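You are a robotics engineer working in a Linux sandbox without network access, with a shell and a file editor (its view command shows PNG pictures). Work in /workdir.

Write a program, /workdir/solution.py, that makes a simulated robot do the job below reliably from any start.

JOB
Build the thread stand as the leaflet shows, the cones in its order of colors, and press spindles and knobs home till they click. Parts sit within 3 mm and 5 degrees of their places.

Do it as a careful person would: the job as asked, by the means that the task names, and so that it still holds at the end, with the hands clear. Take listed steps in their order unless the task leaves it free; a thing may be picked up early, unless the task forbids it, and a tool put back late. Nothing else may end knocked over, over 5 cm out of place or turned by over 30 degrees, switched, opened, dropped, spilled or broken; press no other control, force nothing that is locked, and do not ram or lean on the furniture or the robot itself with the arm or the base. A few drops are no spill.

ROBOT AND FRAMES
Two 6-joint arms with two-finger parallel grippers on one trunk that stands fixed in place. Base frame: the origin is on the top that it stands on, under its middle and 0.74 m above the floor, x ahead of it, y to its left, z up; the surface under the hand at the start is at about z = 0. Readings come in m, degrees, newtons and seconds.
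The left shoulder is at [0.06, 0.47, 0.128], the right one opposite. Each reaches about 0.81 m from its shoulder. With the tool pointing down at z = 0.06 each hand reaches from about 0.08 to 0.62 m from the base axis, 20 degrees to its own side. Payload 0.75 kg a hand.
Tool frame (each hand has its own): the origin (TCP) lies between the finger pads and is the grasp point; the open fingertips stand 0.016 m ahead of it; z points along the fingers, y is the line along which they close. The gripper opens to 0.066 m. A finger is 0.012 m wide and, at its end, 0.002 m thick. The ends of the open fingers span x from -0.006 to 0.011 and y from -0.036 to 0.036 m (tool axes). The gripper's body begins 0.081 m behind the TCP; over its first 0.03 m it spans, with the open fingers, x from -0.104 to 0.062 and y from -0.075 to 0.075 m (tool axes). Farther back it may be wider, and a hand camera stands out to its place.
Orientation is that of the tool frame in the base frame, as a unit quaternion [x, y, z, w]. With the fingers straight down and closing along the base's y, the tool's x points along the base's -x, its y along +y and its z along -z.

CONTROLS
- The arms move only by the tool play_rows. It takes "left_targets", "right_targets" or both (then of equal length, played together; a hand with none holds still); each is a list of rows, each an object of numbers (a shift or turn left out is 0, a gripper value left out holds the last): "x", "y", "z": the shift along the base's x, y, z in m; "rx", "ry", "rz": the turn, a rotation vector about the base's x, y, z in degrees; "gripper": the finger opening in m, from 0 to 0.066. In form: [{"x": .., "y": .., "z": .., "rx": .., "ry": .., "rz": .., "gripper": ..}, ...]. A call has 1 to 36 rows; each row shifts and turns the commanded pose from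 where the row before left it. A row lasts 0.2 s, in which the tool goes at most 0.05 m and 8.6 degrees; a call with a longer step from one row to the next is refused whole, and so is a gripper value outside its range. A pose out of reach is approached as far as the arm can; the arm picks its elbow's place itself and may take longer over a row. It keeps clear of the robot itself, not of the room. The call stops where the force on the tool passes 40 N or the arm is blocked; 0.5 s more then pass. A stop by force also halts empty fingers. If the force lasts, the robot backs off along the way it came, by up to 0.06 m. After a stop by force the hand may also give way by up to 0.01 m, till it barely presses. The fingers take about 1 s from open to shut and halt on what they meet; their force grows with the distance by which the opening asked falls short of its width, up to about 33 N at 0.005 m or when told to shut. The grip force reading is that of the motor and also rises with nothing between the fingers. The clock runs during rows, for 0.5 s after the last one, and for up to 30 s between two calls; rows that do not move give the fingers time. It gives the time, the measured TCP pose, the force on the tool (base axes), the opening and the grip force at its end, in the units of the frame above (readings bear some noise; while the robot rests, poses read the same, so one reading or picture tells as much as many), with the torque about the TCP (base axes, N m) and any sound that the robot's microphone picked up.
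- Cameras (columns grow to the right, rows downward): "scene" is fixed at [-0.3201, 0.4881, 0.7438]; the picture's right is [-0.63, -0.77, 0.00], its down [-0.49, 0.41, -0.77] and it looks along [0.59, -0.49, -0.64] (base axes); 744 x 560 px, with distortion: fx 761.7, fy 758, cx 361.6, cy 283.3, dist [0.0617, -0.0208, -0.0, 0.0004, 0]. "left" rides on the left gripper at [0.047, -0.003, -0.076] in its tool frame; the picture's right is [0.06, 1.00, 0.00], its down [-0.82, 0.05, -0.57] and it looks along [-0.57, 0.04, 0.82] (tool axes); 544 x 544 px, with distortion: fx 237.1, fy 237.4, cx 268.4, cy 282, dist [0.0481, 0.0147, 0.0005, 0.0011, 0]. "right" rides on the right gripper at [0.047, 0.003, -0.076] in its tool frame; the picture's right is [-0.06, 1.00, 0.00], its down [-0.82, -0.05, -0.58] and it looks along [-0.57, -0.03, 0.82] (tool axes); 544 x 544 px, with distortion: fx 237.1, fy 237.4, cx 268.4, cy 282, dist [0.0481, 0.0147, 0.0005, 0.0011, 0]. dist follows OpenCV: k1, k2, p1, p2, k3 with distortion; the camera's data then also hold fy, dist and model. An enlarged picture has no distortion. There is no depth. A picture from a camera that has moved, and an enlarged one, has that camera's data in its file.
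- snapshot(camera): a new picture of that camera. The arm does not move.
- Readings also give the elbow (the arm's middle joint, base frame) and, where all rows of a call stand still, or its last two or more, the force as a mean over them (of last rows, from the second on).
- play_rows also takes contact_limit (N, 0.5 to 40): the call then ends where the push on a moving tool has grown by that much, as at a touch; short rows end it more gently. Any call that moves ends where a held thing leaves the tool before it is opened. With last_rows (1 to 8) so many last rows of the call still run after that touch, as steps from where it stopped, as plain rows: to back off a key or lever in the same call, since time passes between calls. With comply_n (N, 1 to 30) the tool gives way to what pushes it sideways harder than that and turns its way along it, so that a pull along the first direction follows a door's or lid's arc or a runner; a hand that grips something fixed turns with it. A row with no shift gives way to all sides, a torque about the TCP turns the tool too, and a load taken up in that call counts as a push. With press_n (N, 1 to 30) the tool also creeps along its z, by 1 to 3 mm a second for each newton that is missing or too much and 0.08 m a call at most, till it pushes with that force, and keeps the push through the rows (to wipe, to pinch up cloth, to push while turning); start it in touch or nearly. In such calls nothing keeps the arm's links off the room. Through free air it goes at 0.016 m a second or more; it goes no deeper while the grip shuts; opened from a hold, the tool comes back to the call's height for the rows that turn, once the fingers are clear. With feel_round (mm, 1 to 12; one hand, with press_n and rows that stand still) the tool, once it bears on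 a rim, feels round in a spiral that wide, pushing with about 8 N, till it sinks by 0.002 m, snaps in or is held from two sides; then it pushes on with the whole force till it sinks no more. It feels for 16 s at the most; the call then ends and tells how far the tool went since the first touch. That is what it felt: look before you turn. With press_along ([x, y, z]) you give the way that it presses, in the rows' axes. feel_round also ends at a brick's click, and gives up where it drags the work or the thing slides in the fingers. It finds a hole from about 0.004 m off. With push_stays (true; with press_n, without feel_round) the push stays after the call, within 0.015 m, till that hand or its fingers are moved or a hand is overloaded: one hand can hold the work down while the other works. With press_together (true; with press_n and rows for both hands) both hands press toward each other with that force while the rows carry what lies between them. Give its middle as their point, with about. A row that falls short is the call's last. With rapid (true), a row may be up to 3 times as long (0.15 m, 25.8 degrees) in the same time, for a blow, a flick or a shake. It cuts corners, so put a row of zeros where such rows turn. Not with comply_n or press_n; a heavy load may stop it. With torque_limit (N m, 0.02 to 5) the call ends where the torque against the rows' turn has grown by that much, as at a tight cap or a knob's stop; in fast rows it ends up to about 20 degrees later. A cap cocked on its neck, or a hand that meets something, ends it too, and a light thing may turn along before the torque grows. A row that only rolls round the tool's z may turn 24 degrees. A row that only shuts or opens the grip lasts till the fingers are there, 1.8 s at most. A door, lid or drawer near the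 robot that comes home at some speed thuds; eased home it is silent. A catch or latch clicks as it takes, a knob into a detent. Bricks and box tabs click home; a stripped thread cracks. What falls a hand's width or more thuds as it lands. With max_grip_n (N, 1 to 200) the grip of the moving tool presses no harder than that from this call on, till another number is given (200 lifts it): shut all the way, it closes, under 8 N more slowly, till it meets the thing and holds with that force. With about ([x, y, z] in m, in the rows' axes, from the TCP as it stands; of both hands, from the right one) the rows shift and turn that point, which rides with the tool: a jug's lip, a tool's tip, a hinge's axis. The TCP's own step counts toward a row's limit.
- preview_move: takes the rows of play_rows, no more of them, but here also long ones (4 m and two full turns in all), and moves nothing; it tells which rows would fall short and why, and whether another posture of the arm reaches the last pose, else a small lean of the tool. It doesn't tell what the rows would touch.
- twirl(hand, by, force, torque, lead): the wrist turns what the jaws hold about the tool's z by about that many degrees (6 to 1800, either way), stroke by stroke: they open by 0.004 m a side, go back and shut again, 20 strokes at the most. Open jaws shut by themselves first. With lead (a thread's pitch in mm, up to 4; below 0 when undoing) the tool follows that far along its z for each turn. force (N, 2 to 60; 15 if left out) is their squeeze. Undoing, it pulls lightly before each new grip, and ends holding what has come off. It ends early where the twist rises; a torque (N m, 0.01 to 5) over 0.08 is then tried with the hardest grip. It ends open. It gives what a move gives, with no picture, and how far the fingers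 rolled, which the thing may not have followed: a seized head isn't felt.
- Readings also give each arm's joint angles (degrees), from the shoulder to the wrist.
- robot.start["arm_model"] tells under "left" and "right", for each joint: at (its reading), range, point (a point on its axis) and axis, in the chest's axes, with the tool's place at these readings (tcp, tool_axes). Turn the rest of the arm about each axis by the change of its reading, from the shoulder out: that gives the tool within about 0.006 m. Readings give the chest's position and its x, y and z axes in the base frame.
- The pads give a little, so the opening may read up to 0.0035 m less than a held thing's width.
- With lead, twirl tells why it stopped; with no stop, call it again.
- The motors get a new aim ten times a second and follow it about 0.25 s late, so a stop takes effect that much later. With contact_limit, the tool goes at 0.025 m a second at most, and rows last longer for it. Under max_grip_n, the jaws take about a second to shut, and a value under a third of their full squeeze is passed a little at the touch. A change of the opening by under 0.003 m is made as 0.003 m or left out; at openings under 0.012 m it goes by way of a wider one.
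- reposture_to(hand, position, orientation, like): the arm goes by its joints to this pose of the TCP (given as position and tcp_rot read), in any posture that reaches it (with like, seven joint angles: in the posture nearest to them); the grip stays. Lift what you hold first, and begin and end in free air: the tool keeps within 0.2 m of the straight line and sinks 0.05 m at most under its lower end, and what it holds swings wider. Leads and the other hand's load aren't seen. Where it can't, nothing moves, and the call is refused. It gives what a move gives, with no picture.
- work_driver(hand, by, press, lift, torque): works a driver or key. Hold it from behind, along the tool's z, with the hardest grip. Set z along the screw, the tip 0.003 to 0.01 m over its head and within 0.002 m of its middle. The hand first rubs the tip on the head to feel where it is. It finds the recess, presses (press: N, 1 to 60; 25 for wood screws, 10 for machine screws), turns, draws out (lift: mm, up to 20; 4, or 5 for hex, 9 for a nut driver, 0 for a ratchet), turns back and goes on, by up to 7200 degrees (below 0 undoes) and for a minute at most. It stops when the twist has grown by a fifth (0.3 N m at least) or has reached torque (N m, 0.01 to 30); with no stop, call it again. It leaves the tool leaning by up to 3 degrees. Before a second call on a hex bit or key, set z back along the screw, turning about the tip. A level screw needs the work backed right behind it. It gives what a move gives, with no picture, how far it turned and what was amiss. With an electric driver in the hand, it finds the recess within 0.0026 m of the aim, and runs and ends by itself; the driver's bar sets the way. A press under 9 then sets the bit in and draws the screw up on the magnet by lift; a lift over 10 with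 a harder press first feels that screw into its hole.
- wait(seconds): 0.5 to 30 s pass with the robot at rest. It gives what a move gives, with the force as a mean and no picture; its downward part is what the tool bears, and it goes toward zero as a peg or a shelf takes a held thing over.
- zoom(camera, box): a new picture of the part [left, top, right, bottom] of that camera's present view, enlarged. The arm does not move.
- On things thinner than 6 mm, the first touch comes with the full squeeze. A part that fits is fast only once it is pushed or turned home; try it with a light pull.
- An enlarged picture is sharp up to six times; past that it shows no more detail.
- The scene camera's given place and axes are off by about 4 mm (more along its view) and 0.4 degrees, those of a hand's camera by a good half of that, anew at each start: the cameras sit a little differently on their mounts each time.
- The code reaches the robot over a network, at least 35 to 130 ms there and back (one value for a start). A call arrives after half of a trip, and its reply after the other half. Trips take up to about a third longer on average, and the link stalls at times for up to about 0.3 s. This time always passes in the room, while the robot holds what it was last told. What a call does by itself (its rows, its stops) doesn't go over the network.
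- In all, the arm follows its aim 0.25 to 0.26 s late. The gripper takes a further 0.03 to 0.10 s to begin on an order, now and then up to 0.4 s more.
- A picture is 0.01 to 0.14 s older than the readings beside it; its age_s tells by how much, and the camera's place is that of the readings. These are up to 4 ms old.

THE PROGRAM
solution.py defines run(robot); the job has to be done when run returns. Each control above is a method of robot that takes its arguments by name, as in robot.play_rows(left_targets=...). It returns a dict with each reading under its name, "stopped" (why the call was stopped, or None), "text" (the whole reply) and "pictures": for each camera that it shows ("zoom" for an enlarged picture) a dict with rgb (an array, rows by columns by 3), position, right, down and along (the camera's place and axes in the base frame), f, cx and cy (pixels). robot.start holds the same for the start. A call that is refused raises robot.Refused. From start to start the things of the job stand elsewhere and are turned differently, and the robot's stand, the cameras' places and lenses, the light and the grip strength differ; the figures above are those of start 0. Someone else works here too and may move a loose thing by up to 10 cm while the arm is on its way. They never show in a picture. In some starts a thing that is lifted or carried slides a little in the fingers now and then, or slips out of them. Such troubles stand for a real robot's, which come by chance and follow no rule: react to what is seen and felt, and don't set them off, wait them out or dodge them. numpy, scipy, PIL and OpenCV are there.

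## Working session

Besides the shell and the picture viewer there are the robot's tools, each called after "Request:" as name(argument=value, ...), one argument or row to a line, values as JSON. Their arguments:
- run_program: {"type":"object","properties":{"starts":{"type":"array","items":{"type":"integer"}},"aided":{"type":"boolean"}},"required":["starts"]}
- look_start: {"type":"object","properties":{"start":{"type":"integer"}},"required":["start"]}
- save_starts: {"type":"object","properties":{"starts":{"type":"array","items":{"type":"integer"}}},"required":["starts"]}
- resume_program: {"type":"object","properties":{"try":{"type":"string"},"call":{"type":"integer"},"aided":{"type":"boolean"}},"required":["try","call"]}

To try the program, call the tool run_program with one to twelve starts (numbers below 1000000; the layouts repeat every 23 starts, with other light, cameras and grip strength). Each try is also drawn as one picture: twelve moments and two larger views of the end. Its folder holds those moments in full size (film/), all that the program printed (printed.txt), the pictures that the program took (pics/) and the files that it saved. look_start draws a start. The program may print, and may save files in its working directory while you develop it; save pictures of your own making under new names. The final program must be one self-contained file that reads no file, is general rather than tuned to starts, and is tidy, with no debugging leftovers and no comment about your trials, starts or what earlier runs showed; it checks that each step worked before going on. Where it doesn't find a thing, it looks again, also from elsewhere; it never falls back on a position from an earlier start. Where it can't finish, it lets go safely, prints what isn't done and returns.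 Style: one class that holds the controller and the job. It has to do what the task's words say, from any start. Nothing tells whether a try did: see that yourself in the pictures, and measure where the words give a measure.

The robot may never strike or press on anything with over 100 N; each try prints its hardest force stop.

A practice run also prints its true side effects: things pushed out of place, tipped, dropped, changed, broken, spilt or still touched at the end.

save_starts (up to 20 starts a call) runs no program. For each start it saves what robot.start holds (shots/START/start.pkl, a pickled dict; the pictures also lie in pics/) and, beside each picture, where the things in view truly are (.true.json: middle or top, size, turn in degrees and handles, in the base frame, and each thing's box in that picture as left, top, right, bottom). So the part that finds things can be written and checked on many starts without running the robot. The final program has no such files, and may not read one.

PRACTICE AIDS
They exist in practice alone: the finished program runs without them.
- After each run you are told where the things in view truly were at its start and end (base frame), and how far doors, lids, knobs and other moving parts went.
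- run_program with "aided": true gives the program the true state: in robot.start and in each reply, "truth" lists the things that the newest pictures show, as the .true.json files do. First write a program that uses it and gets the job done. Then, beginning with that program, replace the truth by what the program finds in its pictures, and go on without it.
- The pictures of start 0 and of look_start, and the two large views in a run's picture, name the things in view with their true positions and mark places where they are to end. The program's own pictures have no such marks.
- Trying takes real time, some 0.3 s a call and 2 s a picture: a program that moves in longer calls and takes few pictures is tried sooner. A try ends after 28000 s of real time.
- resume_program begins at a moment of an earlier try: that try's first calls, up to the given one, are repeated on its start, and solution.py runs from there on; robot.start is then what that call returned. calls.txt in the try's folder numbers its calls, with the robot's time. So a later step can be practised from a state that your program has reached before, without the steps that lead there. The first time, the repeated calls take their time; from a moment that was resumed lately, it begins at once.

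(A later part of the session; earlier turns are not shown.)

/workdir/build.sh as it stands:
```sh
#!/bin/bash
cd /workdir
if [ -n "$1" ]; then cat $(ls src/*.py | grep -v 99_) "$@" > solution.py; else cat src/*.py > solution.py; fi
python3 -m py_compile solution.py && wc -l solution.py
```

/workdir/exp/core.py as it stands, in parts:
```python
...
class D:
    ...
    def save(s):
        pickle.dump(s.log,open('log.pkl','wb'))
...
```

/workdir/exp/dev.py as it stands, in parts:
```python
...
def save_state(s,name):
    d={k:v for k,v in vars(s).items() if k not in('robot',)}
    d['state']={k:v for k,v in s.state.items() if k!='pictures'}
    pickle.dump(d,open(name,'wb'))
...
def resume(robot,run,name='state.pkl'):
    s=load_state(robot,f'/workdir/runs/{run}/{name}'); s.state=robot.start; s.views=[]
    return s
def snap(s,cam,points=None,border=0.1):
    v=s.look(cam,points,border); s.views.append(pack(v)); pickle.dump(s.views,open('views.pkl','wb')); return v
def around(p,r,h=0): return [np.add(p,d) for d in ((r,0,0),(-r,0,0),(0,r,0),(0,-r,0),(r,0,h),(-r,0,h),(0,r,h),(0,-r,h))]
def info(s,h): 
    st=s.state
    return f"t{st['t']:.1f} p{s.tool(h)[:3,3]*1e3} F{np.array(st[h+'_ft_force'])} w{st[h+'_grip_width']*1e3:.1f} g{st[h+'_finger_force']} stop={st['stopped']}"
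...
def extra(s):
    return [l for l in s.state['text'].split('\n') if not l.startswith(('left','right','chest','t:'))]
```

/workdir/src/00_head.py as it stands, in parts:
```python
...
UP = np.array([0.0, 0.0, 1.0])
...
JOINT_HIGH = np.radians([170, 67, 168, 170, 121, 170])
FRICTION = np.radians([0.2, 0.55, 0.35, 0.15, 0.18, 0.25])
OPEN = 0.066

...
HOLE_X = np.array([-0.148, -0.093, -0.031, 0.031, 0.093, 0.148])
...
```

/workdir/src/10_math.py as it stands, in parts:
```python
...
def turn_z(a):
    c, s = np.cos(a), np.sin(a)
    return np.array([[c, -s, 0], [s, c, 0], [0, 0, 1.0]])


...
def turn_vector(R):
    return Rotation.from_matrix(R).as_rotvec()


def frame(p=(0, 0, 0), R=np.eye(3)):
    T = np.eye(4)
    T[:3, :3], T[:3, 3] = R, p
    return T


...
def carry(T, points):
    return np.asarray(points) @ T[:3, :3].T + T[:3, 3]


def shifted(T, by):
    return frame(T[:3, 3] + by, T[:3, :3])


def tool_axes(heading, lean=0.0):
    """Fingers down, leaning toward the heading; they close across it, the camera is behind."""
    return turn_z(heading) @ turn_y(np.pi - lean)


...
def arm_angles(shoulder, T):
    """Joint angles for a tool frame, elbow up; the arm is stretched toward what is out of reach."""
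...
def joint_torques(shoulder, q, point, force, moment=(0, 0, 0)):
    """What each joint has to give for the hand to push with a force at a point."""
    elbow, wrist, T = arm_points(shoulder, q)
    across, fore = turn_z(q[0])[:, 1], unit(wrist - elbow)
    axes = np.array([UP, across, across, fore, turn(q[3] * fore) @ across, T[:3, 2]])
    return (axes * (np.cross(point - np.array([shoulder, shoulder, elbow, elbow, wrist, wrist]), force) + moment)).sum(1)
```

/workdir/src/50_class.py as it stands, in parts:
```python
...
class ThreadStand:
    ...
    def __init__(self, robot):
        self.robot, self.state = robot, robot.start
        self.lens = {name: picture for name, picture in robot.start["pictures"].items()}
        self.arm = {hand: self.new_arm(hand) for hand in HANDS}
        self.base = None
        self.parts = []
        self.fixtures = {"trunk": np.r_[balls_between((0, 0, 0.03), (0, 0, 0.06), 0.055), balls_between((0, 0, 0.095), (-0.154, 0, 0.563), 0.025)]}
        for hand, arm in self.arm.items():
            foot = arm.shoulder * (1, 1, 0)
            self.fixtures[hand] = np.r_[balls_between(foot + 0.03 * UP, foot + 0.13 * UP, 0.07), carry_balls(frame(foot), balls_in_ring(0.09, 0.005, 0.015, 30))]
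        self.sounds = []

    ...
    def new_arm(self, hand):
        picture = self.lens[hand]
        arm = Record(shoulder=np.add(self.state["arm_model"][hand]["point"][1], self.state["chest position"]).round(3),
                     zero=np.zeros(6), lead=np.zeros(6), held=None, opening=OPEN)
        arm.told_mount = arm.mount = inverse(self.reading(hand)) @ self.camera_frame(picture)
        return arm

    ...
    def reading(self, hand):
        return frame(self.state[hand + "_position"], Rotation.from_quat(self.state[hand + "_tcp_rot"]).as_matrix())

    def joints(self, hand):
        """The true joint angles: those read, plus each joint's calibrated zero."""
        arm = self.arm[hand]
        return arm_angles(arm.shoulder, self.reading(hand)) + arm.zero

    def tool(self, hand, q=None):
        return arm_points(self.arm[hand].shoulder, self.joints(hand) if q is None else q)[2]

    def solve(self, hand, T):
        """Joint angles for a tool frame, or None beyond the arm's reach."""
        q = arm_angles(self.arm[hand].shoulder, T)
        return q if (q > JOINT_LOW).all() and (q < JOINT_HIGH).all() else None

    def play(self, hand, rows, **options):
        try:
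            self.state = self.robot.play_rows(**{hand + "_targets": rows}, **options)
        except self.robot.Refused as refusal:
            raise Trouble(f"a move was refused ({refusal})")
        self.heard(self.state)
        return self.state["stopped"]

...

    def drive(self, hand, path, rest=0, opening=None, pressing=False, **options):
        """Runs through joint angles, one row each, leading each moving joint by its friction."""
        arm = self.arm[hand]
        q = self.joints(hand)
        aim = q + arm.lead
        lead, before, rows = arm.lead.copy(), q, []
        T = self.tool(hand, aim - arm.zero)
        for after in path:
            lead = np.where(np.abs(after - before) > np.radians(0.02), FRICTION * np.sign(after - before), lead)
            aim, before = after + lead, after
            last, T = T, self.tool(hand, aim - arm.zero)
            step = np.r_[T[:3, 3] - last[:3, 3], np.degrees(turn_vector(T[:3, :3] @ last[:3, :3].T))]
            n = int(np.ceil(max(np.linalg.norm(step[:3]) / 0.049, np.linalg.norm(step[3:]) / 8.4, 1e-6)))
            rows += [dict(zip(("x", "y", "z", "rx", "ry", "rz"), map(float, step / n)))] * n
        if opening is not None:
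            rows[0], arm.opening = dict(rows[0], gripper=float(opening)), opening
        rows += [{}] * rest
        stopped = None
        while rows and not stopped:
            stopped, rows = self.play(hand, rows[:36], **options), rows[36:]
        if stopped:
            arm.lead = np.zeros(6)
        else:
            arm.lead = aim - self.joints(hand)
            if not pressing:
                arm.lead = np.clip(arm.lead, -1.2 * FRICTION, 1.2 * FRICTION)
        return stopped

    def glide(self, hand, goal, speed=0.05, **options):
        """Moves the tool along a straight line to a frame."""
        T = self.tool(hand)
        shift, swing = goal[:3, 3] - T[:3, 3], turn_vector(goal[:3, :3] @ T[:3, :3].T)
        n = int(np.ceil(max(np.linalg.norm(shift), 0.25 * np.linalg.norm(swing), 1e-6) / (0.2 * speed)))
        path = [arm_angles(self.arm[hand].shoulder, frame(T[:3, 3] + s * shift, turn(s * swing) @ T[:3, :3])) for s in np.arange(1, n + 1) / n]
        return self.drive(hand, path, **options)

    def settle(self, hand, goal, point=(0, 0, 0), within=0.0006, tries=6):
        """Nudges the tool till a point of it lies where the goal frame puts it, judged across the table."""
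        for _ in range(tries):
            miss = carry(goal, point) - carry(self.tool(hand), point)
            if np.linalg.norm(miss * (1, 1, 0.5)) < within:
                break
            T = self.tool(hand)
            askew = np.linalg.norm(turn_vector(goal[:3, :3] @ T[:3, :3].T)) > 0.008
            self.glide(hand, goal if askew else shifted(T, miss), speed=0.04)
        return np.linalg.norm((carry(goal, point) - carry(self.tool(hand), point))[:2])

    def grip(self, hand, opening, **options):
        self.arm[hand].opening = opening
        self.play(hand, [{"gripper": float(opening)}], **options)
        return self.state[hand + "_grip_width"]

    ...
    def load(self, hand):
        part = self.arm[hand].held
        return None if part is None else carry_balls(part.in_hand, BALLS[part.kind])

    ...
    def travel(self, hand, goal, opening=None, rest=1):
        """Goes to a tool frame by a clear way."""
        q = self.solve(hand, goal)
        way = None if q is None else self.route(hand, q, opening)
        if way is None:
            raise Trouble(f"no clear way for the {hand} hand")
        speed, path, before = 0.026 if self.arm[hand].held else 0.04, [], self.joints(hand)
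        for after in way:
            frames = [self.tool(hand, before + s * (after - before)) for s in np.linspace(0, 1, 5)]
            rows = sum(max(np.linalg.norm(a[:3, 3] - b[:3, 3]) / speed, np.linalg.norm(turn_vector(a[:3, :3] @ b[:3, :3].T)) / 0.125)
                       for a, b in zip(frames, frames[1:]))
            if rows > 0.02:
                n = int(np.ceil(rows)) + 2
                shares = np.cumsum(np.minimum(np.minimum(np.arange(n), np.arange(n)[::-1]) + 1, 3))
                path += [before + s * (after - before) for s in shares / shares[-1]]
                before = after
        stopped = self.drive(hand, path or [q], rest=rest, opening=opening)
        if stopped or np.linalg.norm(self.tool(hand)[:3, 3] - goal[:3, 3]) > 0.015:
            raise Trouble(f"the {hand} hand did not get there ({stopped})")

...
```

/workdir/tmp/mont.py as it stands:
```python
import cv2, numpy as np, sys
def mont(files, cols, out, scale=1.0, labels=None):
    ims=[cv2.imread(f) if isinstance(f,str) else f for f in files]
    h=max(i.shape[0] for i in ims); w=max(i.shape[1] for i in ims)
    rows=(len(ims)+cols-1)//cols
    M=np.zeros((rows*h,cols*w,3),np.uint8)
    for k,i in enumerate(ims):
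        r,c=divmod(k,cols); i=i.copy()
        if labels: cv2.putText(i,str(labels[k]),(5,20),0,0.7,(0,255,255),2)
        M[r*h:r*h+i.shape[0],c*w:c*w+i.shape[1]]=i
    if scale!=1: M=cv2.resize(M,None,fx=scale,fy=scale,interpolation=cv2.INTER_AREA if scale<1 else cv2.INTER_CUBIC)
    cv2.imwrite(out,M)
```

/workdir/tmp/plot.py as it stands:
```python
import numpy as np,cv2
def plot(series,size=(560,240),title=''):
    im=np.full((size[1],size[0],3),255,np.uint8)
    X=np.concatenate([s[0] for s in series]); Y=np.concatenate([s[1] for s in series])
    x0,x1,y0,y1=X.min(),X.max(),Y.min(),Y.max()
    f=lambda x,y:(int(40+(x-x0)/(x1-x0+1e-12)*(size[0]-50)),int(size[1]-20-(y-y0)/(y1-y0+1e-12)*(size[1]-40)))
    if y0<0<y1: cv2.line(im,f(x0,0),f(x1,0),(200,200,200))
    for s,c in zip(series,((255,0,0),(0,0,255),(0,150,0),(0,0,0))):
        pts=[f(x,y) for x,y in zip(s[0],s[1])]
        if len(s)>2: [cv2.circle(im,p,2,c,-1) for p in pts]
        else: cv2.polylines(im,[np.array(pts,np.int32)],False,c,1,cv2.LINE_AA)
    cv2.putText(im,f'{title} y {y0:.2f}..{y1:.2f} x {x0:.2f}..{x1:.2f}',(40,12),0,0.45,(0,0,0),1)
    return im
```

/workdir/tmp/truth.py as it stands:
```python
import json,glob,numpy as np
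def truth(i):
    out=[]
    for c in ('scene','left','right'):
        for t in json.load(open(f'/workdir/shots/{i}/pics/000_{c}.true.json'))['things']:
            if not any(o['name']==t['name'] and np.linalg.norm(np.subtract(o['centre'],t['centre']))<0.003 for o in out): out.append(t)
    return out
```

View /workdir/tmp/m.png

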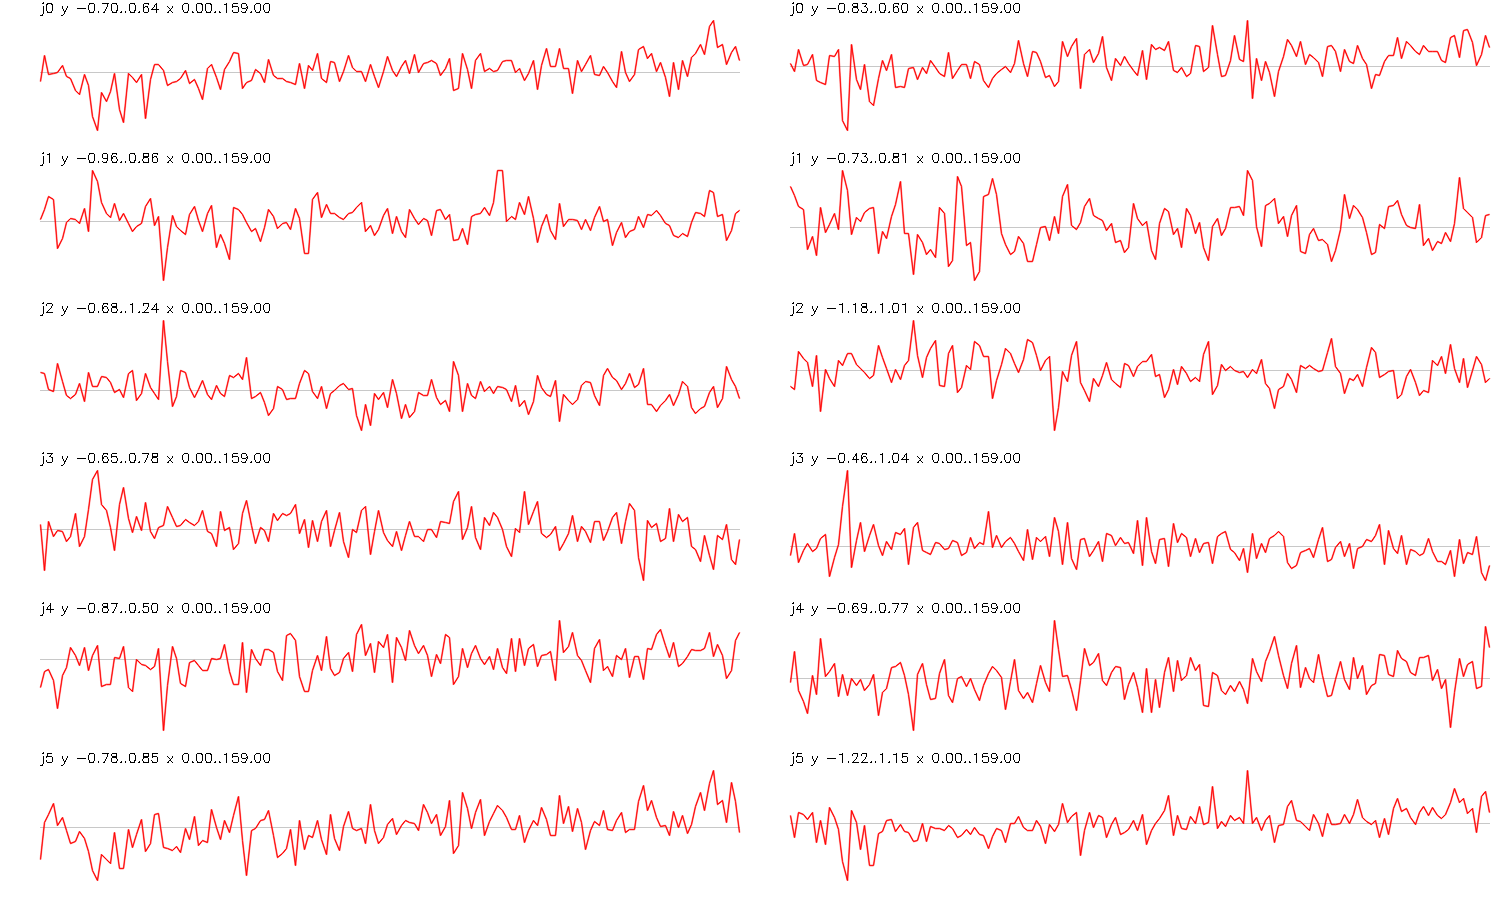

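```bash
cd /workdir && cat > exp/t6.py <<'E'
def run(robot):
    s=resume(robot,'014_start0'); h='left'; arm=s.arm[h]
    s.glide(h,shifted(s.goal,(0,0,0.02)),0.04,rest=1)
    q0=s.joints(h)-arm.zero; aim=q0+arm.lead; log=[]
    def go(new):
        nonlocal aim
        a,b=s.tool(h,aim),s.tool(h,new); aim=new
        st=np.r_[b[:3,3]-a[:3,3],np.degrees(turn_vector(b[:3,:3]@a[:3,:3].T))]
        s.play(h,[dict(zip(("x", "y", "z", "rx", "ry", "rz"), map(float, st)))],comply_n=30)
        q=s.joints(h)-arm.zero
        tau=joint_torques(arm.shoulder,q,s.reading(h)[:3,3],-np.array(s.state[h+'_ft_force']),-np.array(s.state[h+'_moment']))
        log.append(np.r_[aim-q0,q-q0,tau])
        if len(log)<3: print(extra(s),s.state['t'])
    amp=np.radians([0.9,1.3,1.0,0.8,0.7,0.9])
    for k in range(90):
        go(q0+amp*np.interp(k,(0,12,36,60,72,89),(0,1,-1,1,0,0))+1e-5*(k%2))
    for j in (0,1,2,4):
        for k in range(24):
            go(q0+amp*np.eye(6)[j]*np.interp(k,(0,6,18,23),(0,1,-1,0))+1e-5*(k%2))
    np.save('log.npy',log)
E
./build.sh exp/dev.py exp/t6.py
cat > tmp/a.py <<'E'
exec(open('/workdir/tmp/off.py').read())
from plot import plot
L=np.load(sorted(glob.glob('runs/*/log.npy'))[-1]); a,q,t=np.degrees(L[:,:6]),np.degrees(L[:,6:12]),L[:,12:]
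n=np.arange(len(L)); ims=[]
for j in range(6):
    ims+=[plot([(n,a[:,j]),(n,q[:,j])],(1100,200),f'j{j}'),plot([(a[:,j]-q[:,j],t[:,j],1)],(400,200))]
    p=np.polyfit(a[:,j]-q[:,j],t[:,j],1); print(j,'K',p[0]*57.3,'off',-p[1]/p[0],'res deg',np.std(t[:,j]-np.polyval(p,a[:,j]-q[:,j]))/p[0])
M=np.vstack([np.hstack(ims[2*j:2*j+2]) for j in range(6)]); cv2.imwrite('tmp/m.png',M[:,:,::-1])
E
```

```text
784 solution.py
```

Request:
resume_program(
  try="014_start0",
  call=112,
)

```text
start 0: the program ran to its end; ended at 333 s after 187 calls; force stops 0; side effects: ts spindle1 is still touched; picture: runs/022_start0/film.png
truly, at the start (base frame, m): thread stand base middle [0.269, 0.007, 0.011], turned -92.0 degrees; felt pad middle [0.379, -0.1, 0.005], turned 95.0 degrees; embroidery cone middle [0.373, 0.015, 0.035], turned 2.0 degrees; felt pad middle [0.424, -0.404, 0.005], turned -24.0 degrees; embroidery cone middle [0.104, 0.11, 0.035], turned 20.0 degrees; felt pad middle [0.418, -0.273, 0.005], turned 145.0 degrees; embroidery cone middle [0.393, -0.185, 0.035], turned -100.0 degrees; felt pad middle [0.02, -0.132, 0.005], turned 139.0 degrees; embroidery cone middle [0.255, -0.258, 0.035], turned 167.0 degrees; thread guide bar middle [0.449, 0.023, 0.017], turned -87.0 degrees; guide post middle [0.281, 0.314, 0.091], turned -117.0 degrees; guide post middle [0.241, 0.233, 0.091], turned -117.0 degrees; spindle middle [0.242, 0.334, 0.053], turned -117.0 degrees; spindle middle [0.222, 0.293, 0.053], turned -117.0 degrees; spindle middle [0.202, 0.253, 0.053], turned -117.0 degrees; spindle middle [0.261, 0.274, 0.053], turned -117.0 degrees
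truly, at the end (base frame, m): thread stand base middle [0.269, 0.007, 0.011], turned -92.0 degrees; felt pad middle [0.379, -0.1, 0.005], turned 95.0 degrees; embroidery cone middle [0.373, 0.015, 0.035], turned 2.0 degrees; felt pad middle [0.424, -0.404, 0.005], turned -24.0 degrees; embroidery cone middle [0.104, 0.11, 0.035], turned 20.0 degrees; felt pad middle [0.418, -0.273, 0.005], turned 145.0 degrees; embroidery cone middle [0.393, -0.185, 0.035], turned -100.0 degrees; felt pad middle [0.02, -0.132, 0.005], turned 139.0 degrees; embroidery cone middle [0.255, -0.258, 0.035], turned 167.0 degrees; thread guide bar middle [0.449, 0.023, 0.017], turned -87.0 degrees; guide post middle [0.281, 0.314, 0.091], turned -117.0 degrees; guide post middle [0.241, 0.234, 0.091], turned -117.0 degrees; spindle middle [0.242, 0.334, 0.053], turned -117.0 degrees; spindle middle [0.275, 0.034, 0.113], turned -150.0 degrees; spindle middle [0.201, 0.254, 0.053], turned -117.0 degrees; spindle middle [0.261, 0.274, 0.053], turned -117.0 degrees
[] 183.1
[] 183.9
```

```bash
cd /workdir && python3 tmp/a.py
```

```text
0 K 40.88830235196698 off 0.22094964409937615 res deg 0.35393039277035426
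1 K 72.1725846474553 off 0.36986540008101554 res deg 0.6006201258831017
2 K 68.67972728675592 off 0.20341704865072732 res deg 1.3975270529389612
3 K 22.769990805452977 off 0.1417864909719026 res deg 0.3914105978141778
4 K 202.68555172428458 off -0.013965683495224998 res deg 0.26737786846188294
5 K 14.07792892106467 off -0.0016126253613685758 res deg 0.2506764777378412
```

View /workdir/tmp/m.png

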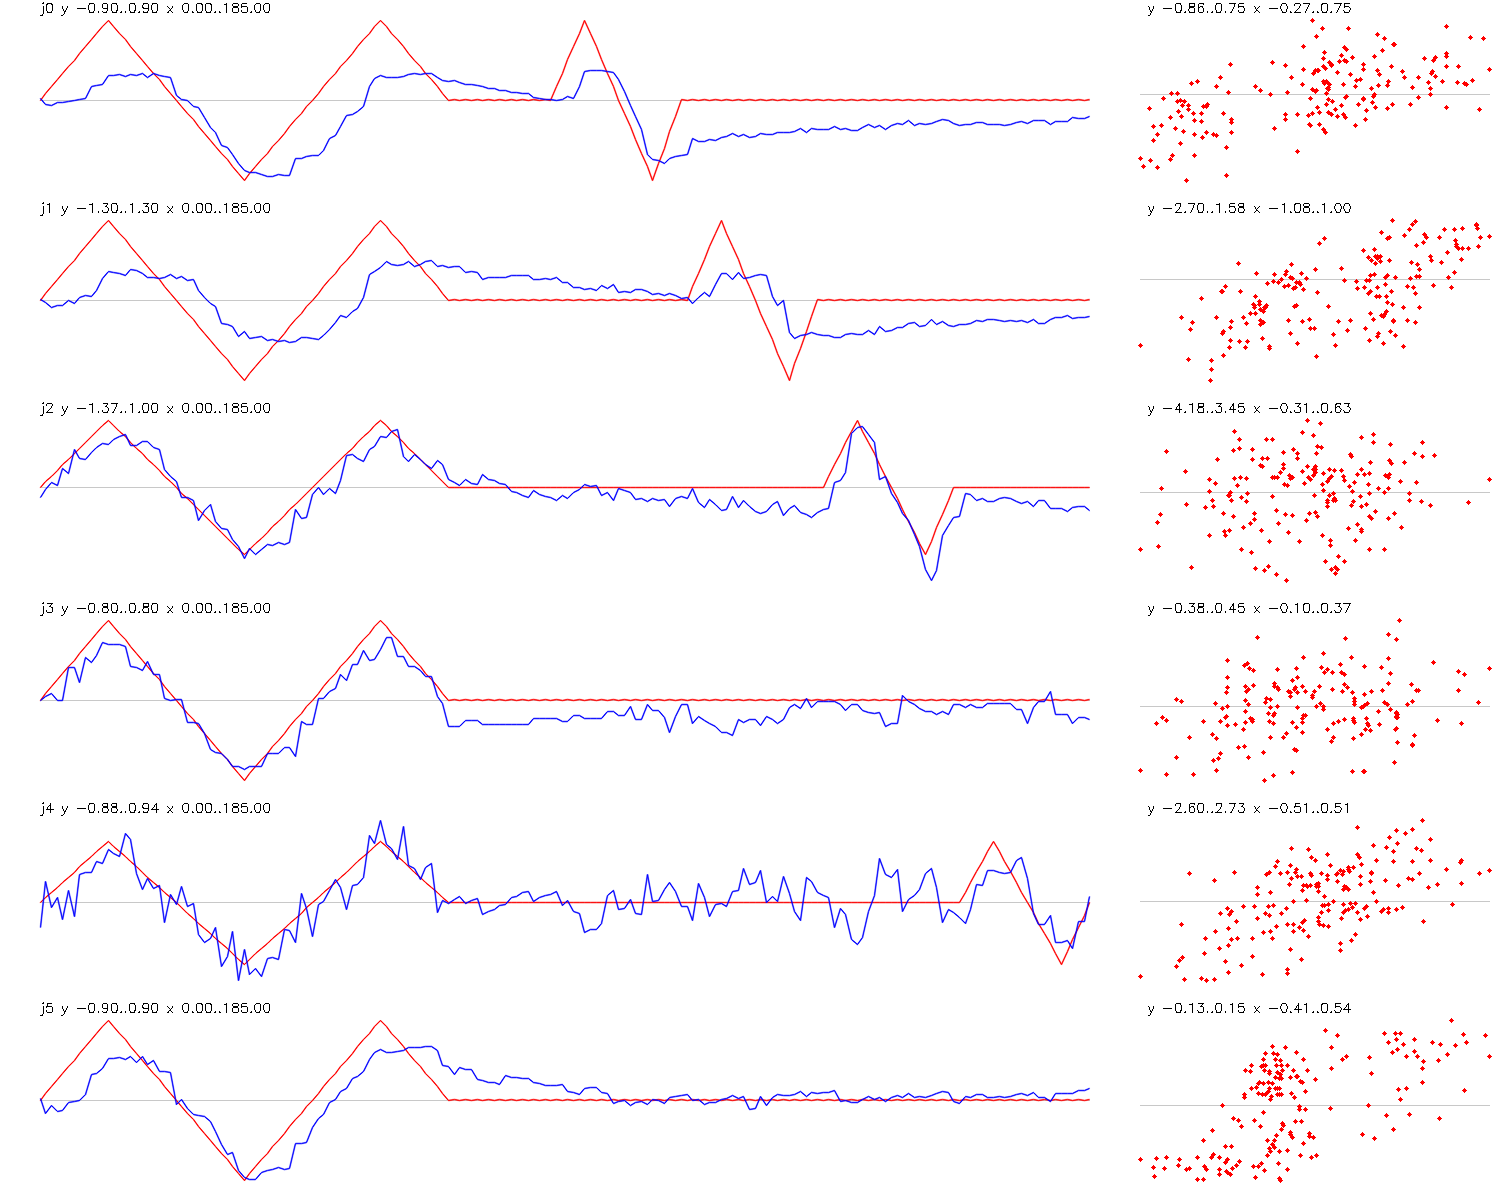

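```bash
cd /workdir && python3 - <<'E'
p='src/00_head.py'; s=open(p).read()
s=s.replace("FRICTION = np.radians([0.2, 0.55, 0.35, 0.15, 0.18, 0.25])\n","FRICTION = np.radians([0.32, 0.54, 0.4, 0.17, 0.13, 0.32])\nSAG = np.radians([0, 2.05, 1.63, 2.3, 0.8, 0])\nSTIFFNESS = np.array([43, 265, 227, 10.4, 37, 10.4])\n")
open(p,'w').write(s)
p='src/50_class.py'; s=open(p).read()
a=s.index("    def drive("); b=s.index("    def glide(")
s=s[:a]+'''    def drive(self, hand, path, rest=0, opening=None, push=None, touching=False, **options):
        """Runs through joint angles, one row each, aiming ahead by each joint's friction and sag.

        push is a (point, force) that the hand is to exert at the end."""
        arm = self.arm[hand]
        start = anchor = self.joints(hand)
        way, rows = np.zeros(6), []
        for q in path:
            moving = np.abs(q - anchor) > np.radians(0.05)
            way, anchor = np.where(moving, np.sign(q - anchor), way), np.where(moving, q, anchor)
            aim = q + way * FRICTION + self.sag(hand, q)
            if push:
                aim += joint_torques(arm.shoulder, q, *push) / STIFFNESS
            last, arm.command = arm.command, self.tool(hand, aim - arm.zero)
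            step = np.r_[arm.command[:3, 3] - last[:3, 3], np.degrees(turn_vector(arm.command[:3, :3] @ last[:3, :3].T))]
            n = int(np.ceil(max(np.linalg.norm(step[:3]) / 0.049, np.linalg.norm(step[3:]) / 8.4, 1e-6)))
            rows += [dict(zip(("x", "y", "z", "rx", "ry", "rz"), map(float, step / n)))] * n
        if opening is not None:
            rows[0] = dict(rows[0], gripper=float(opening))
        rows += [{}] * rest
        stopped = None
        while rows and not stopped:
            stopped, rows = self.play(hand, rows[:36], **options), rows[36:]
        q = self.joints(hand)
        ahead = aim - q - self.sag(hand, q)
        if stopped:
            arm.command, arm.doubt = self.tool(hand, q + self.sag(hand, q) - arm.zero), 1.0
        elif not (push or touching):
            stuck = (len(path) < 3) & (way * (q - start) < np.radians(0.04))
            due = np.where(way == 0, np.clip(ahead, -FRICTION, FRICTION), way * (FRICTION - stuck * np.radians(0.12)))
            gain = np.where(np.abs(due - ahead) > np.radians(0.8), 0.8, arm.doubt)
            arm.command, arm.doubt = self.tool(hand, aim + gain * (due - ahead) - arm.zero), max(0.35, 0.7 * arm.doubt)
        return stopped

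    def sag(self, hand, q):
        return SAG * joint_torques(self.arm[hand].shoulder, q, self.tool(hand, q)[:3, 3], UP)

'''+s[b:]
a=s.index("    def settle("); b=s.index("    def grip(")
s=s[:a]+'''    def steer(self, hand, goal, point, **options):
        """One short step that brings a point of the tool to where the goal frame has it, with as few joints as will do."""
        arm, now = self.arm[hand], self.joints(hand)
        q = arm_angles(arm.shoulder, goal)
        held = np.abs(q - now) < np.radians([0.12, 0.15, 0, 0.3, 0, 0.5])
        q[held] = now[held]
        for _ in range(2):
            T = self.tool(hand, q)
            at = carry(T, point)
            J = np.array([joint_torques(arm.shoulder, q, at, *np.split(row, 2)) for row in np.diag([5, 5, 2, 0.1, 0.1, 0.03])])
            miss = np.r_[(carry(goal, point) - at) * (5, 5, 2), turn_vector(goal[:3, :3] @ T[:3, :3].T) * (0.1, 0.1, 0.03)]
            sideways = turn_z(q[0])[:, 1] @ (carry(goal, point) - at)
            held[3] &= abs(sideways) < 0.0005
            q[~held] += np.linalg.lstsq(J[:, ~held], miss, rcond=None)[0]
        return self.drive(hand, [q], **options)

    def miss(self, hand, goal, point):
        return carry(self.tool(hand), point) - carry(goal, point)

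    def settle(self, hand, goal, point=(0, 0, 0), within=0.0006, tries=10):
        """Nudges the tool till a point of it lies where the goal frame has it, judged mainly across the table."""
        for _ in range(tries):
            if np.linalg.norm(self.miss(hand, goal, point) * (1, 1, 0.35)) < within:
                break
            self.steer(hand, goal, point)

'''+s[b:]
s=s.replace("zero=np.zeros(6), lead=np.zeros(6), held=None, opening=OPEN)","zero=np.zeros(6), command=self.reading(hand), doubt=1.0, held=None)")
s=s.replace("        self.arm[hand].opening = opening\n","")
open(p,'w').write(s)
p='exp/dev.py'; s=open(p).read()
s=s.replace("s.state=robot.start; s.views=[]\n","s.state=robot.start; s.views=[]\n    for h,a in s.arm.items():\n        if not hasattr(a,'command'): a.command=s.reading(h); a.doubt=1.0\n")
open(p,'w').write(s)
E
cat > exp/t7.py <<'E'
def run(robot):
    s=resume(robot,'014_start0'); h='left'; arm=s.arm[h]; rng=np.random.default_rng(0)
    E=[]
    for k in range(30):
        p,lean=[((0.25,0.15),0),((0.25,0.03),0),((0.25,-0.08),35),((0.25,-0.14),55),((0.2,0.12),0)][k%5]
        R=tool_axes(np.radians(-65+rng.normal()*15),np.radians(lean)); pt=R.T@(0,0,-0.09)
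        G=frame((p[0]+rng.normal()*0.01,p[1],0.19),R)
        s.travel(h,shifted(G,(0,0,0.03)),rest=0)
        s.glide(h,shifted(G,(0,0,0.01)),0.04)
        e=[s.miss(h,G,pt)]
        s.steer(h,shifted(G,(0,0,0.0065)),pt); e.append(s.miss(h,G,pt))
        s.steer(h,shifted(G,(0,0,0.003)),pt); e.append(s.miss(h,G,pt)); t=s.state['t']
        s.settle(h,shifted(G,(0,0,0.003)),pt); e.append(s.miss(h,G,pt)); n=(s.state['t']-t)/0.8
        s.steer(h,shifted(G,(0,0,-0.001)),pt); e.append(s.miss(h,G,pt))
        E.append(np.c_[np.array(e)@turn_z(s.joints(h)[0])*1e3,[n]*5])
    E=np.array(E); print('mean\n',E.mean(0).T,'\nstd\n',E.std(0).T,'\n',np.linalg.norm(E[:,-1,:2],axis=1).reshape(-1,5),E[:,0,3].round())
E
./build.sh exp/dev.py exp/t7.py
```

```text
807 solution.py
```

Request:
resume_program(
  try="014_start0",
  call=112,
)

```text
start 0: the program crashed; ended at 183 s after 1 calls; force stops 0; side effects: ts spindle1 is still touched; picture: runs/023_start0/film.png
truly, at the start (base frame, m): thread stand base middle [0.269, 0.007, 0.011], turned -92.0 degrees; felt pad middle [0.379, -0.1, 0.005], turned 95.0 degrees; embroidery cone middle [0.373, 0.015, 0.035], turned 2.0 degrees; felt pad middle [0.424, -0.404, 0.005], turned -24.0 degrees; embroidery cone middle [0.104, 0.11, 0.035], turned 20.0 degrees; felt pad middle [0.418, -0.273, 0.005], turned 145.0 degrees; embroidery cone middle [0.393, -0.185, 0.035], turned -100.0 degrees; felt pad middle [0.02, -0.132, 0.005], turned 139.0 degrees; embroidery cone middle [0.255, -0.258, 0.035], turned 167.0 degrees; thread guide bar middle [0.449, 0.023, 0.017], turned -87.0 degrees; guide post middle [0.281, 0.314, 0.091], turned -117.0 degrees; guide post middle [0.241, 0.233, 0.091], turned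 -117.0 degrees; spindle middle [0.242, 0.334, 0.053], turned -117.0 degrees; spindle middle [0.222, 0.293, 0.053], turned -117.0 degrees; spindle middle [0.202, 0.253, 0.053], turned -117.0 degrees; spindle middle [0.261, 0.274, 0.053], turned -117.0 degrees
truly, at the end (base frame, m): thread stand base middle [0.269, 0.007, 0.011], turned -92.0 degrees; felt pad middle [0.379, -0.1, 0.005], turned 95.0 degrees; embroidery cone middle [0.373, 0.015, 0.035], turned 2.0 degrees; felt pad middle [0.424, -0.404, 0.005], turned -24.0 degrees; embroidery cone middle [0.104, 0.11, 0.035], turned 20.0 degrees; felt pad middle [0.418, -0.273, 0.005], turned 145.0 degrees; embroidery cone middle [0.393, -0.185, 0.035], turned -100.0 degrees; felt pad middle [0.02, -0.132, 0.005], turned 139.0 degrees; embroidery cone middle [0.255, -0.258, 0.035], turned 167.0 degrees; thread guide bar middle [0.449, 0.023, 0.017], turned -87.0 degrees; guide post middle [0.281, 0.314, 0.091], turned -117.0 degrees; guide post middle [0.241, 0.234, 0.091], turned -117.0 degrees; spindle middle [0.242, 0.334, 0.053], turned -117.0 degrees; spindle middle [0.242, 0.155, 0.196], turned -153.0 degrees; spindle middle [0.201, 0.254, 0.053], turned -117.0 degrees; spindle middle [0.261, 0.274, 0.053], turned -117.0 degrees
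Traceback (most recent call last):
  File "solution.py", line 799, in run
    s.travel(h,shifted(G,(0,0,0.03)),rest=0)
    ~~~~~~~~^^^^^^^^^^^^^^^^^^^^^^^^^^^^^^^^
  File "solution.py", line 644, in travel
    raise Trouble(f"the {hand} hand did not get there ({stopped})")
<run_path>.Trouble: the left hand did not get there (None)
```

```bash
cd /workdir && python3 - <<'E'
p='src/50_class.py'; s=open(p).read()
s=s.replace("zero=np.zeros(6), command=self.reading(hand), doubt=1.0, held=None)","zero=np.zeros(6), held=None)")
s=s.replace("            arm.command, arm.doubt = self.tool(hand, q + self.sag(hand, q) - arm.zero), 1.0\n","            self.rebase(hand)\n")
s=s.replace("    def sag(self",'''    def rebase(self, hand):
        """Takes the commanded pose to be the one that holds the arm where it is."""
        arm, q = self.arm[hand], self.joints(hand)
        arm.command, arm.doubt = self.tool(hand, q + self.sag(hand, q) - arm.zero), 1.0

    def sag(self''')
s=s.replace("        for hand, arm in self.arm.items():\n            foot","        for hand, arm in self.arm.items():\n            self.rebase(hand)\n            foot")
s=s.replace("goal[:3, 3]) > 0.015:","goal[:3, 3]) > 0.02:")
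open(p,'w').write(s)
p='exp/dev.py'; s=open(p).read()
s=s.replace("a.command=s.reading(h); a.doubt=1.0","s.rebase(h)")
open(p,'w').write(s)
E
./build.sh exp/dev.py exp/t7.py
```

```text
813 solution.py
```

Request:
resume_program(
  try="014_start0",
  call=112,
)

```text
start 0: the program ran to its end; ended at 417 s after 223 calls; force stops 0; side effects: ts spindle1 is still touched; picture: runs/024_start0/film.png
truly, at the start (base frame, m): thread stand base middle [0.269, 0.007, 0.011], turned -92.0 degrees; felt pad middle [0.379, -0.1, 0.005], turned 95.0 degrees; embroidery cone middle [0.373, 0.015, 0.035], turned 2.0 degrees; felt pad middle [0.424, -0.404, 0.005], turned -24.0 degrees; embroidery cone middle [0.104, 0.11, 0.035], turned 20.0 degrees; felt pad middle [0.418, -0.273, 0.005], turned 145.0 degrees; embroidery cone middle [0.393, -0.185, 0.035], turned -100.0 degrees; felt pad middle [0.02, -0.132, 0.005], turned 139.0 degrees; embroidery cone middle [0.255, -0.258, 0.035], turned 167.0 degrees; thread guide bar middle [0.449, 0.023, 0.017], turned -87.0 degrees; guide post middle [0.281, 0.314, 0.091], turned -117.0 degrees; guide post middle [0.241, 0.233, 0.091], turned -117.0 degrees; spindle middle [0.242, 0.334, 0.053], turned -117.0 degrees; spindle middle [0.222, 0.293, 0.053], turned -117.0 degrees; spindle middle [0.202, 0.253, 0.053], turned -117.0 degrees; spindle middle [0.261, 0.274, 0.053], turned -117.0 degrees
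truly, at the end (base frame, m): thread stand base middle [0.269, 0.007, 0.011], turned -92.0 degrees; felt pad middle [0.379, -0.1, 0.005], turned 95.0 degrees; embroidery cone middle [0.373, 0.015, 0.035], turned 2.0 degrees; felt pad middle [0.424, -0.404, 0.005], turned -24.0 degrees; embroidery cone middle [0.104, 0.11, 0.035], turned 20.0 degrees; felt pad middle [0.418, -0.273, 0.005], turned 145.0 degrees; embroidery cone middle [0.393, -0.185, 0.035], turned -100.0 degrees; felt pad middle [0.02, -0.132, 0.005], turned 139.0 degrees; embroidery cone middle [0.255, -0.258, 0.035], turned 167.0 degrees; thread guide bar middle [0.449, 0.023, 0.017], turned -87.0 degrees; guide post middle [0.281, 0.314, 0.091], turned -117.0 degrees; guide post middle [0.241, 0.234, 0.091], turned -117.0 degrees; spindle middle [0.242, 0.334, 0.053], turned -117.0 degrees; spindle middle [0.19, 0.128, 0.146], turned 179.0 degrees; spindle middle [0.201, 0.254, 0.053], turned -117.0 degrees; spindle middle [0.261, 0.274, 0.053], turned -117.0 degrees
mean
 [[ 0.02  0.18  0.15 -0.    0.11]
 [-0.03  0.01  0.03 -0.    0.11]
 [10.37  6.95  3.35  2.96 -0.8 ]
 [ 2.47  2.47  2.47  2.47  2.47]] 
std
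 [[0.79 0.61 0.64 0.3  0.67]
 [0.72 0.59 0.63 0.23 0.67]
 [2.19 1.72 1.6  0.62 1.45]
 [2.24 2.24 2.24 2.24 2.24]] 
 [[1.1  0.26 0.47 0.9  0.72]
 [0.12 1.6  0.71 0.67 0.99]
 [0.91 0.14 0.66 1.04 0.88]
 [1.23 0.92 0.28 1.2  0.5 ]
 [0.62 0.81 1.67 1.21 1.04]
 [0.27 0.34 2.25 1.07 0.62]] [4. 0. 1. 2. 0. 2. 5. 7. 0. 2. 0. 0. 3. 1. 2. 4. 0. 1. 7. 4. 6. 4. 0. 0. 4. 1. 4. 5. 4. 0.]
```

```bash
cd /workdir && cat > exp/t5.py <<'E'
def run(robot):
    s=resume(robot,'014_start0'); h='left'; arm=s.arm[h]
    inh=s.arm[h].held.in_hand; foot=inh[:3,3]
    hole=carry(s.base,(HOLE_X[2],0,0))
    def rel(): return (carry(s.tool(h),foot)-hole)*1e3
    G=shifted(s.goal,(0,0,-0.02))
    s.glide(h,shifted(G,(0,0,0.012)),0.04)
    for k in range(4):
        s.steer(h,shifted(G,(0,0,0.006)),foot)
        s.settle(h,shifted(G,(0,0,0.002)),foot); print('settle',rel())
        s.steer(h,shifted(G,(0,0,-0.005)),foot,touching=True); print(rel(),info(s,h))
        if rel()[2]<-2: break
    s.glide(h,shifted(G,(0,0,-0.015)),0.02,touching=True); print(rel(),info(s,h),extra(s))
    s.grip(h,0.024); arm.held=None
    top=hole+(0,0,0.0825); R=tool_axes(np.radians(-60))
    foot=np.array([0.002,0,0.016]); hole=top
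    G=frame(top-R@foot,R)
    s.glide(h,shifted(G,(0,0,0.008)),0.05); s.grip(h,0); print(info(s,h))
    s.settle(h,shifted(G,(0,0,0.003)),foot,0.001); print(rel())
    save_state(s,'state.pkl'); print('calls so far')
    snap(s,h,around(top,0.015,-0.08))
    s.steer(h,shifted(G,(0,0,-0.002)),foot,touching=True); print(rel(),info(s,h))
    q0=s.solve(h,G); log=[]
    for n in (5,10,15,20,24,28,32,35,38,20,0):
        s.drive(h,[q0],rest=1,push=(top,(0,0,-n)))
        q=s.joints(h); T=s.reading(h)
        meas=joint_torques(arm.shoulder,q-arm.zero,T[:3,3],-np.array(s.state[h+'_ft_force']),-np.array(s.state[h+'_moment']))
        lead=arm_angles(arm.shoulder,arm.command)+arm.zero-q-s.sag(h,q)
        print(n,rel(),np.array(s.state[h+'_ft_force']),s.state['stopped'],extra(s),'\n    ',meas,np.degrees(lead),np.degrees(q-q0))
    snap(s,h,around(top,0.015,-0.08))
E
./build.sh exp/dev.py exp/t5.py
```

```text
827 solution.py
```

Request:
resume_program(
  try="014_start0",
  call=112,
)

```text
start 0: the program ran to its end; ended at 204 s after 24 calls; force stops 0; side effects: none; picture: runs/025_start0/film.png
truly, at the start (base frame, m): thread stand base middle [0.269, 0.007, 0.011], turned -92.0 degrees; felt pad middle [0.379, -0.1, 0.005], turned 95.0 degrees; embroidery cone middle [0.373, 0.015, 0.035], turned 2.0 degrees; felt pad middle [0.424, -0.404, 0.005], turned -24.0 degrees; embroidery cone middle [0.104, 0.11, 0.035], turned 20.0 degrees; felt pad middle [0.418, -0.273, 0.005], turned 145.0 degrees; embroidery cone middle [0.393, -0.185, 0.035], turned -100.0 degrees; felt pad middle [0.02, -0.132, 0.005], turned 139.0 degrees; embroidery cone middle [0.255, -0.258, 0.035], turned 167.0 degrees; thread guide bar middle [0.449, 0.023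, 0.017], turned -87.0 degrees; guide post middle [0.281, 0.314, 0.091], turned -117.0 degrees; guide post middle [0.241, 0.233, 0.091], turned -117.0 degrees; spindle middle [0.242, 0.334, 0.053], turned -117.0 degrees; spindle middle [0.222, 0.293, 0.053], turned -117.0 degrees; spindle middle [0.202, 0.253, 0.053], turned -117.0 degrees; spindle middle [0.261, 0.274, 0.053], turned -117.0 degrees
truly, at the end (base frame, m): thread stand base middle [0.269, 0.007, 0.011], turned -92.0 degrees; felt pad middle [0.379, -0.1, 0.005], turned 95.0 degrees; embroidery cone middle [0.373, 0.015, 0.035], turned 2.0 degrees; felt pad middle [0.424, -0.404, 0.005], turned -24.0 degrees; embroidery cone middle [0.104, 0.11, 0.035], turned 20.0 degrees; felt pad middle [0.418, -0.273, 0.005], turned 145.0 degrees; embroidery cone middle [0.393, -0.185, 0.035], turned -100.0 degrees; felt pad middle [0.02, -0.132, 0.005], turned 139.0 degrees; embroidery cone middle [0.255, -0.258, 0.035], turned 167.0 degrees; thread guide bar middle [0.449, 0.023, 0.017], turned -87.0 degrees; guide post middle [0.281, 0.314, 0.091], turned -117.0 degrees; guide post middle [0.241, 0.234, 0.091], turned -117.0 degrees; spindle middle [0.242, 0.334, 0.053], turned -117.0 degrees; spindle middle [0.276, 0.038, 0.054], turned -150.0 degrees; spindle middle [0.201, 0.254, 0.053], turned -117.0 degrees; spindle middle [0.261, 0.274, 0.053], turned -117.0 degrees
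settle [-0.27  0.48  2.15]
[-0.2   0.31 -4.54] t184.7 p[278.95  29.46 106.1 ] F[ 0.5 -0.5  3.1] w10.4 g32.8 stop=None
[ -0.05   0.36 -13.57] t185.9 p[279.27  29.43  97.08] F[-0.1 -1.6  6.4] w10.4 g33.0 stop=None []
t190.6 p[279.19  30.86 125.03] F[ 0.2 -1.1 -3.5] w0.0 g25.5 stop=None
[0.38 0.72 4.25]
calls so far
[0.97 0.76 0.08] t192.4 p[280.09  30.81 119.59] F[ 3.2 -3.3  7.3] w0.0 g26.1 stop=None
5 [-0.85  0.86 -0.07] [-4.8  9.2  2.1] None [] 
     [-0.09  1.04 -1.82 -0.09 -1.96  0.09] [-0.34  1.24 -0.33 -0.02  0.16  0.69] [ 0.02 -0.18  0.31 -0.15 -0.04 -0.37]
10 [-0.64  0.22 -0.05] [-3.6  5.2  9.7] None [] 
     [ 0.24  4.45  1.08  0.25 -1.5   0.14] [-0.02  1.76  0.07  0.35  0.15  0.28] [ 0.02 -0.16  0.27 -0.17 -0.18  0.04]
15 [ 0.18  0.24 -0.26] [ 0.4 -1.1 15.5] None [] 
     [ 0.02  7.3   4.57  0.1  -0.08  0.06] [-0.06  2.15  0.62  0.25  0.16 -0.07] [ 0.06 -0.03  0.09 -0.07 -0.07  0.07]
20 [ 0.18  0.34 -0.26] [ 0.8  0.4 16.5] None [] 
     [-0.37  8.06  4.86 -0.21 -0.04 -0.06] [-0.39  2.16  0.96  0.26  0.16 -0.4 ] [ 0.07 -0.04  0.12 -0.07 -0.09  0.08]
24 [ 0.62  0.78 -0.27] [ 0.5  1.  21. ] None [] 
     [-0.37 10.17  5.93 -0.19 -0.27 -0.07] [-0.37  2.53  1.35  0.07 -0.02 -0.26] [ 0.05  0.01  0.03  0.12  0.07 -0.06]
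28 [ 0.42  0.88 -0.27] [ 1.7 -2.7 26.9] None [] 
     [-0.18 12.87  8.39 -0.12  0.27  0.06] [-0.36  2.99  1.99 -0.27 -0.26  0.4 ] [ 0.04 -0.03  0.1   0.12  0.05 -0.08]
32 [ 0.81  1.49 -0.99] [-3.1  5.3 25.4] None ['heard: snap'] 
     [ 0.12 12.33  5.94 -0.06 -1.3   0.02] [-0.14  3.39  1.78 -0.21 -0.12  0.44] [ 0.14 -0.    0.2   0.06  0.02 -0.12]
35 [ 0.84  1.65 -1.07] [-1.7  4.9 27.7] None [] 
     [-0.41 13.52  6.94 -0.17 -1.02  0.03] [-0.48  3.86  1.74 -0.17  0.14  0.26] [ 0.16 -0.16  0.47  0.03 -0.25  0.06]
38 [ 1.23  1.81 -0.99] [-4.3  9.5 31.3] None [] 
     [-0.18 15.35  6.81 -0.2  -1.98 -0.13] [-0.48  4.53  2.28 -0.13 -0.09 -0.1 ] [ 0.16  0.03  0.15  0.15  0.1  -0.22]
20 [ 1.02  1.49 -1.39] [-0.7  2.8 15.4] None [] 
     [-0.44  7.36  3.71 -0.2  -0.72  0.11] [-0.48  2.09  0.87 -0.22 -0.16  0.42] [ 0.16  0.03  0.22  0.06 -0.04 -0.1 ]
0 [-0.46 -0.41 -0.28] [-2.8  5.8 -3.8] None [] 
     [-0.08 -1.76 -2.54 -0.11 -1.12 -0.02] [-0.27 -0.17 -0.18 -0.13 -0.21  0.37] [-0.05  0.17 -0.22 -0.04  0.2  -0.05]
```

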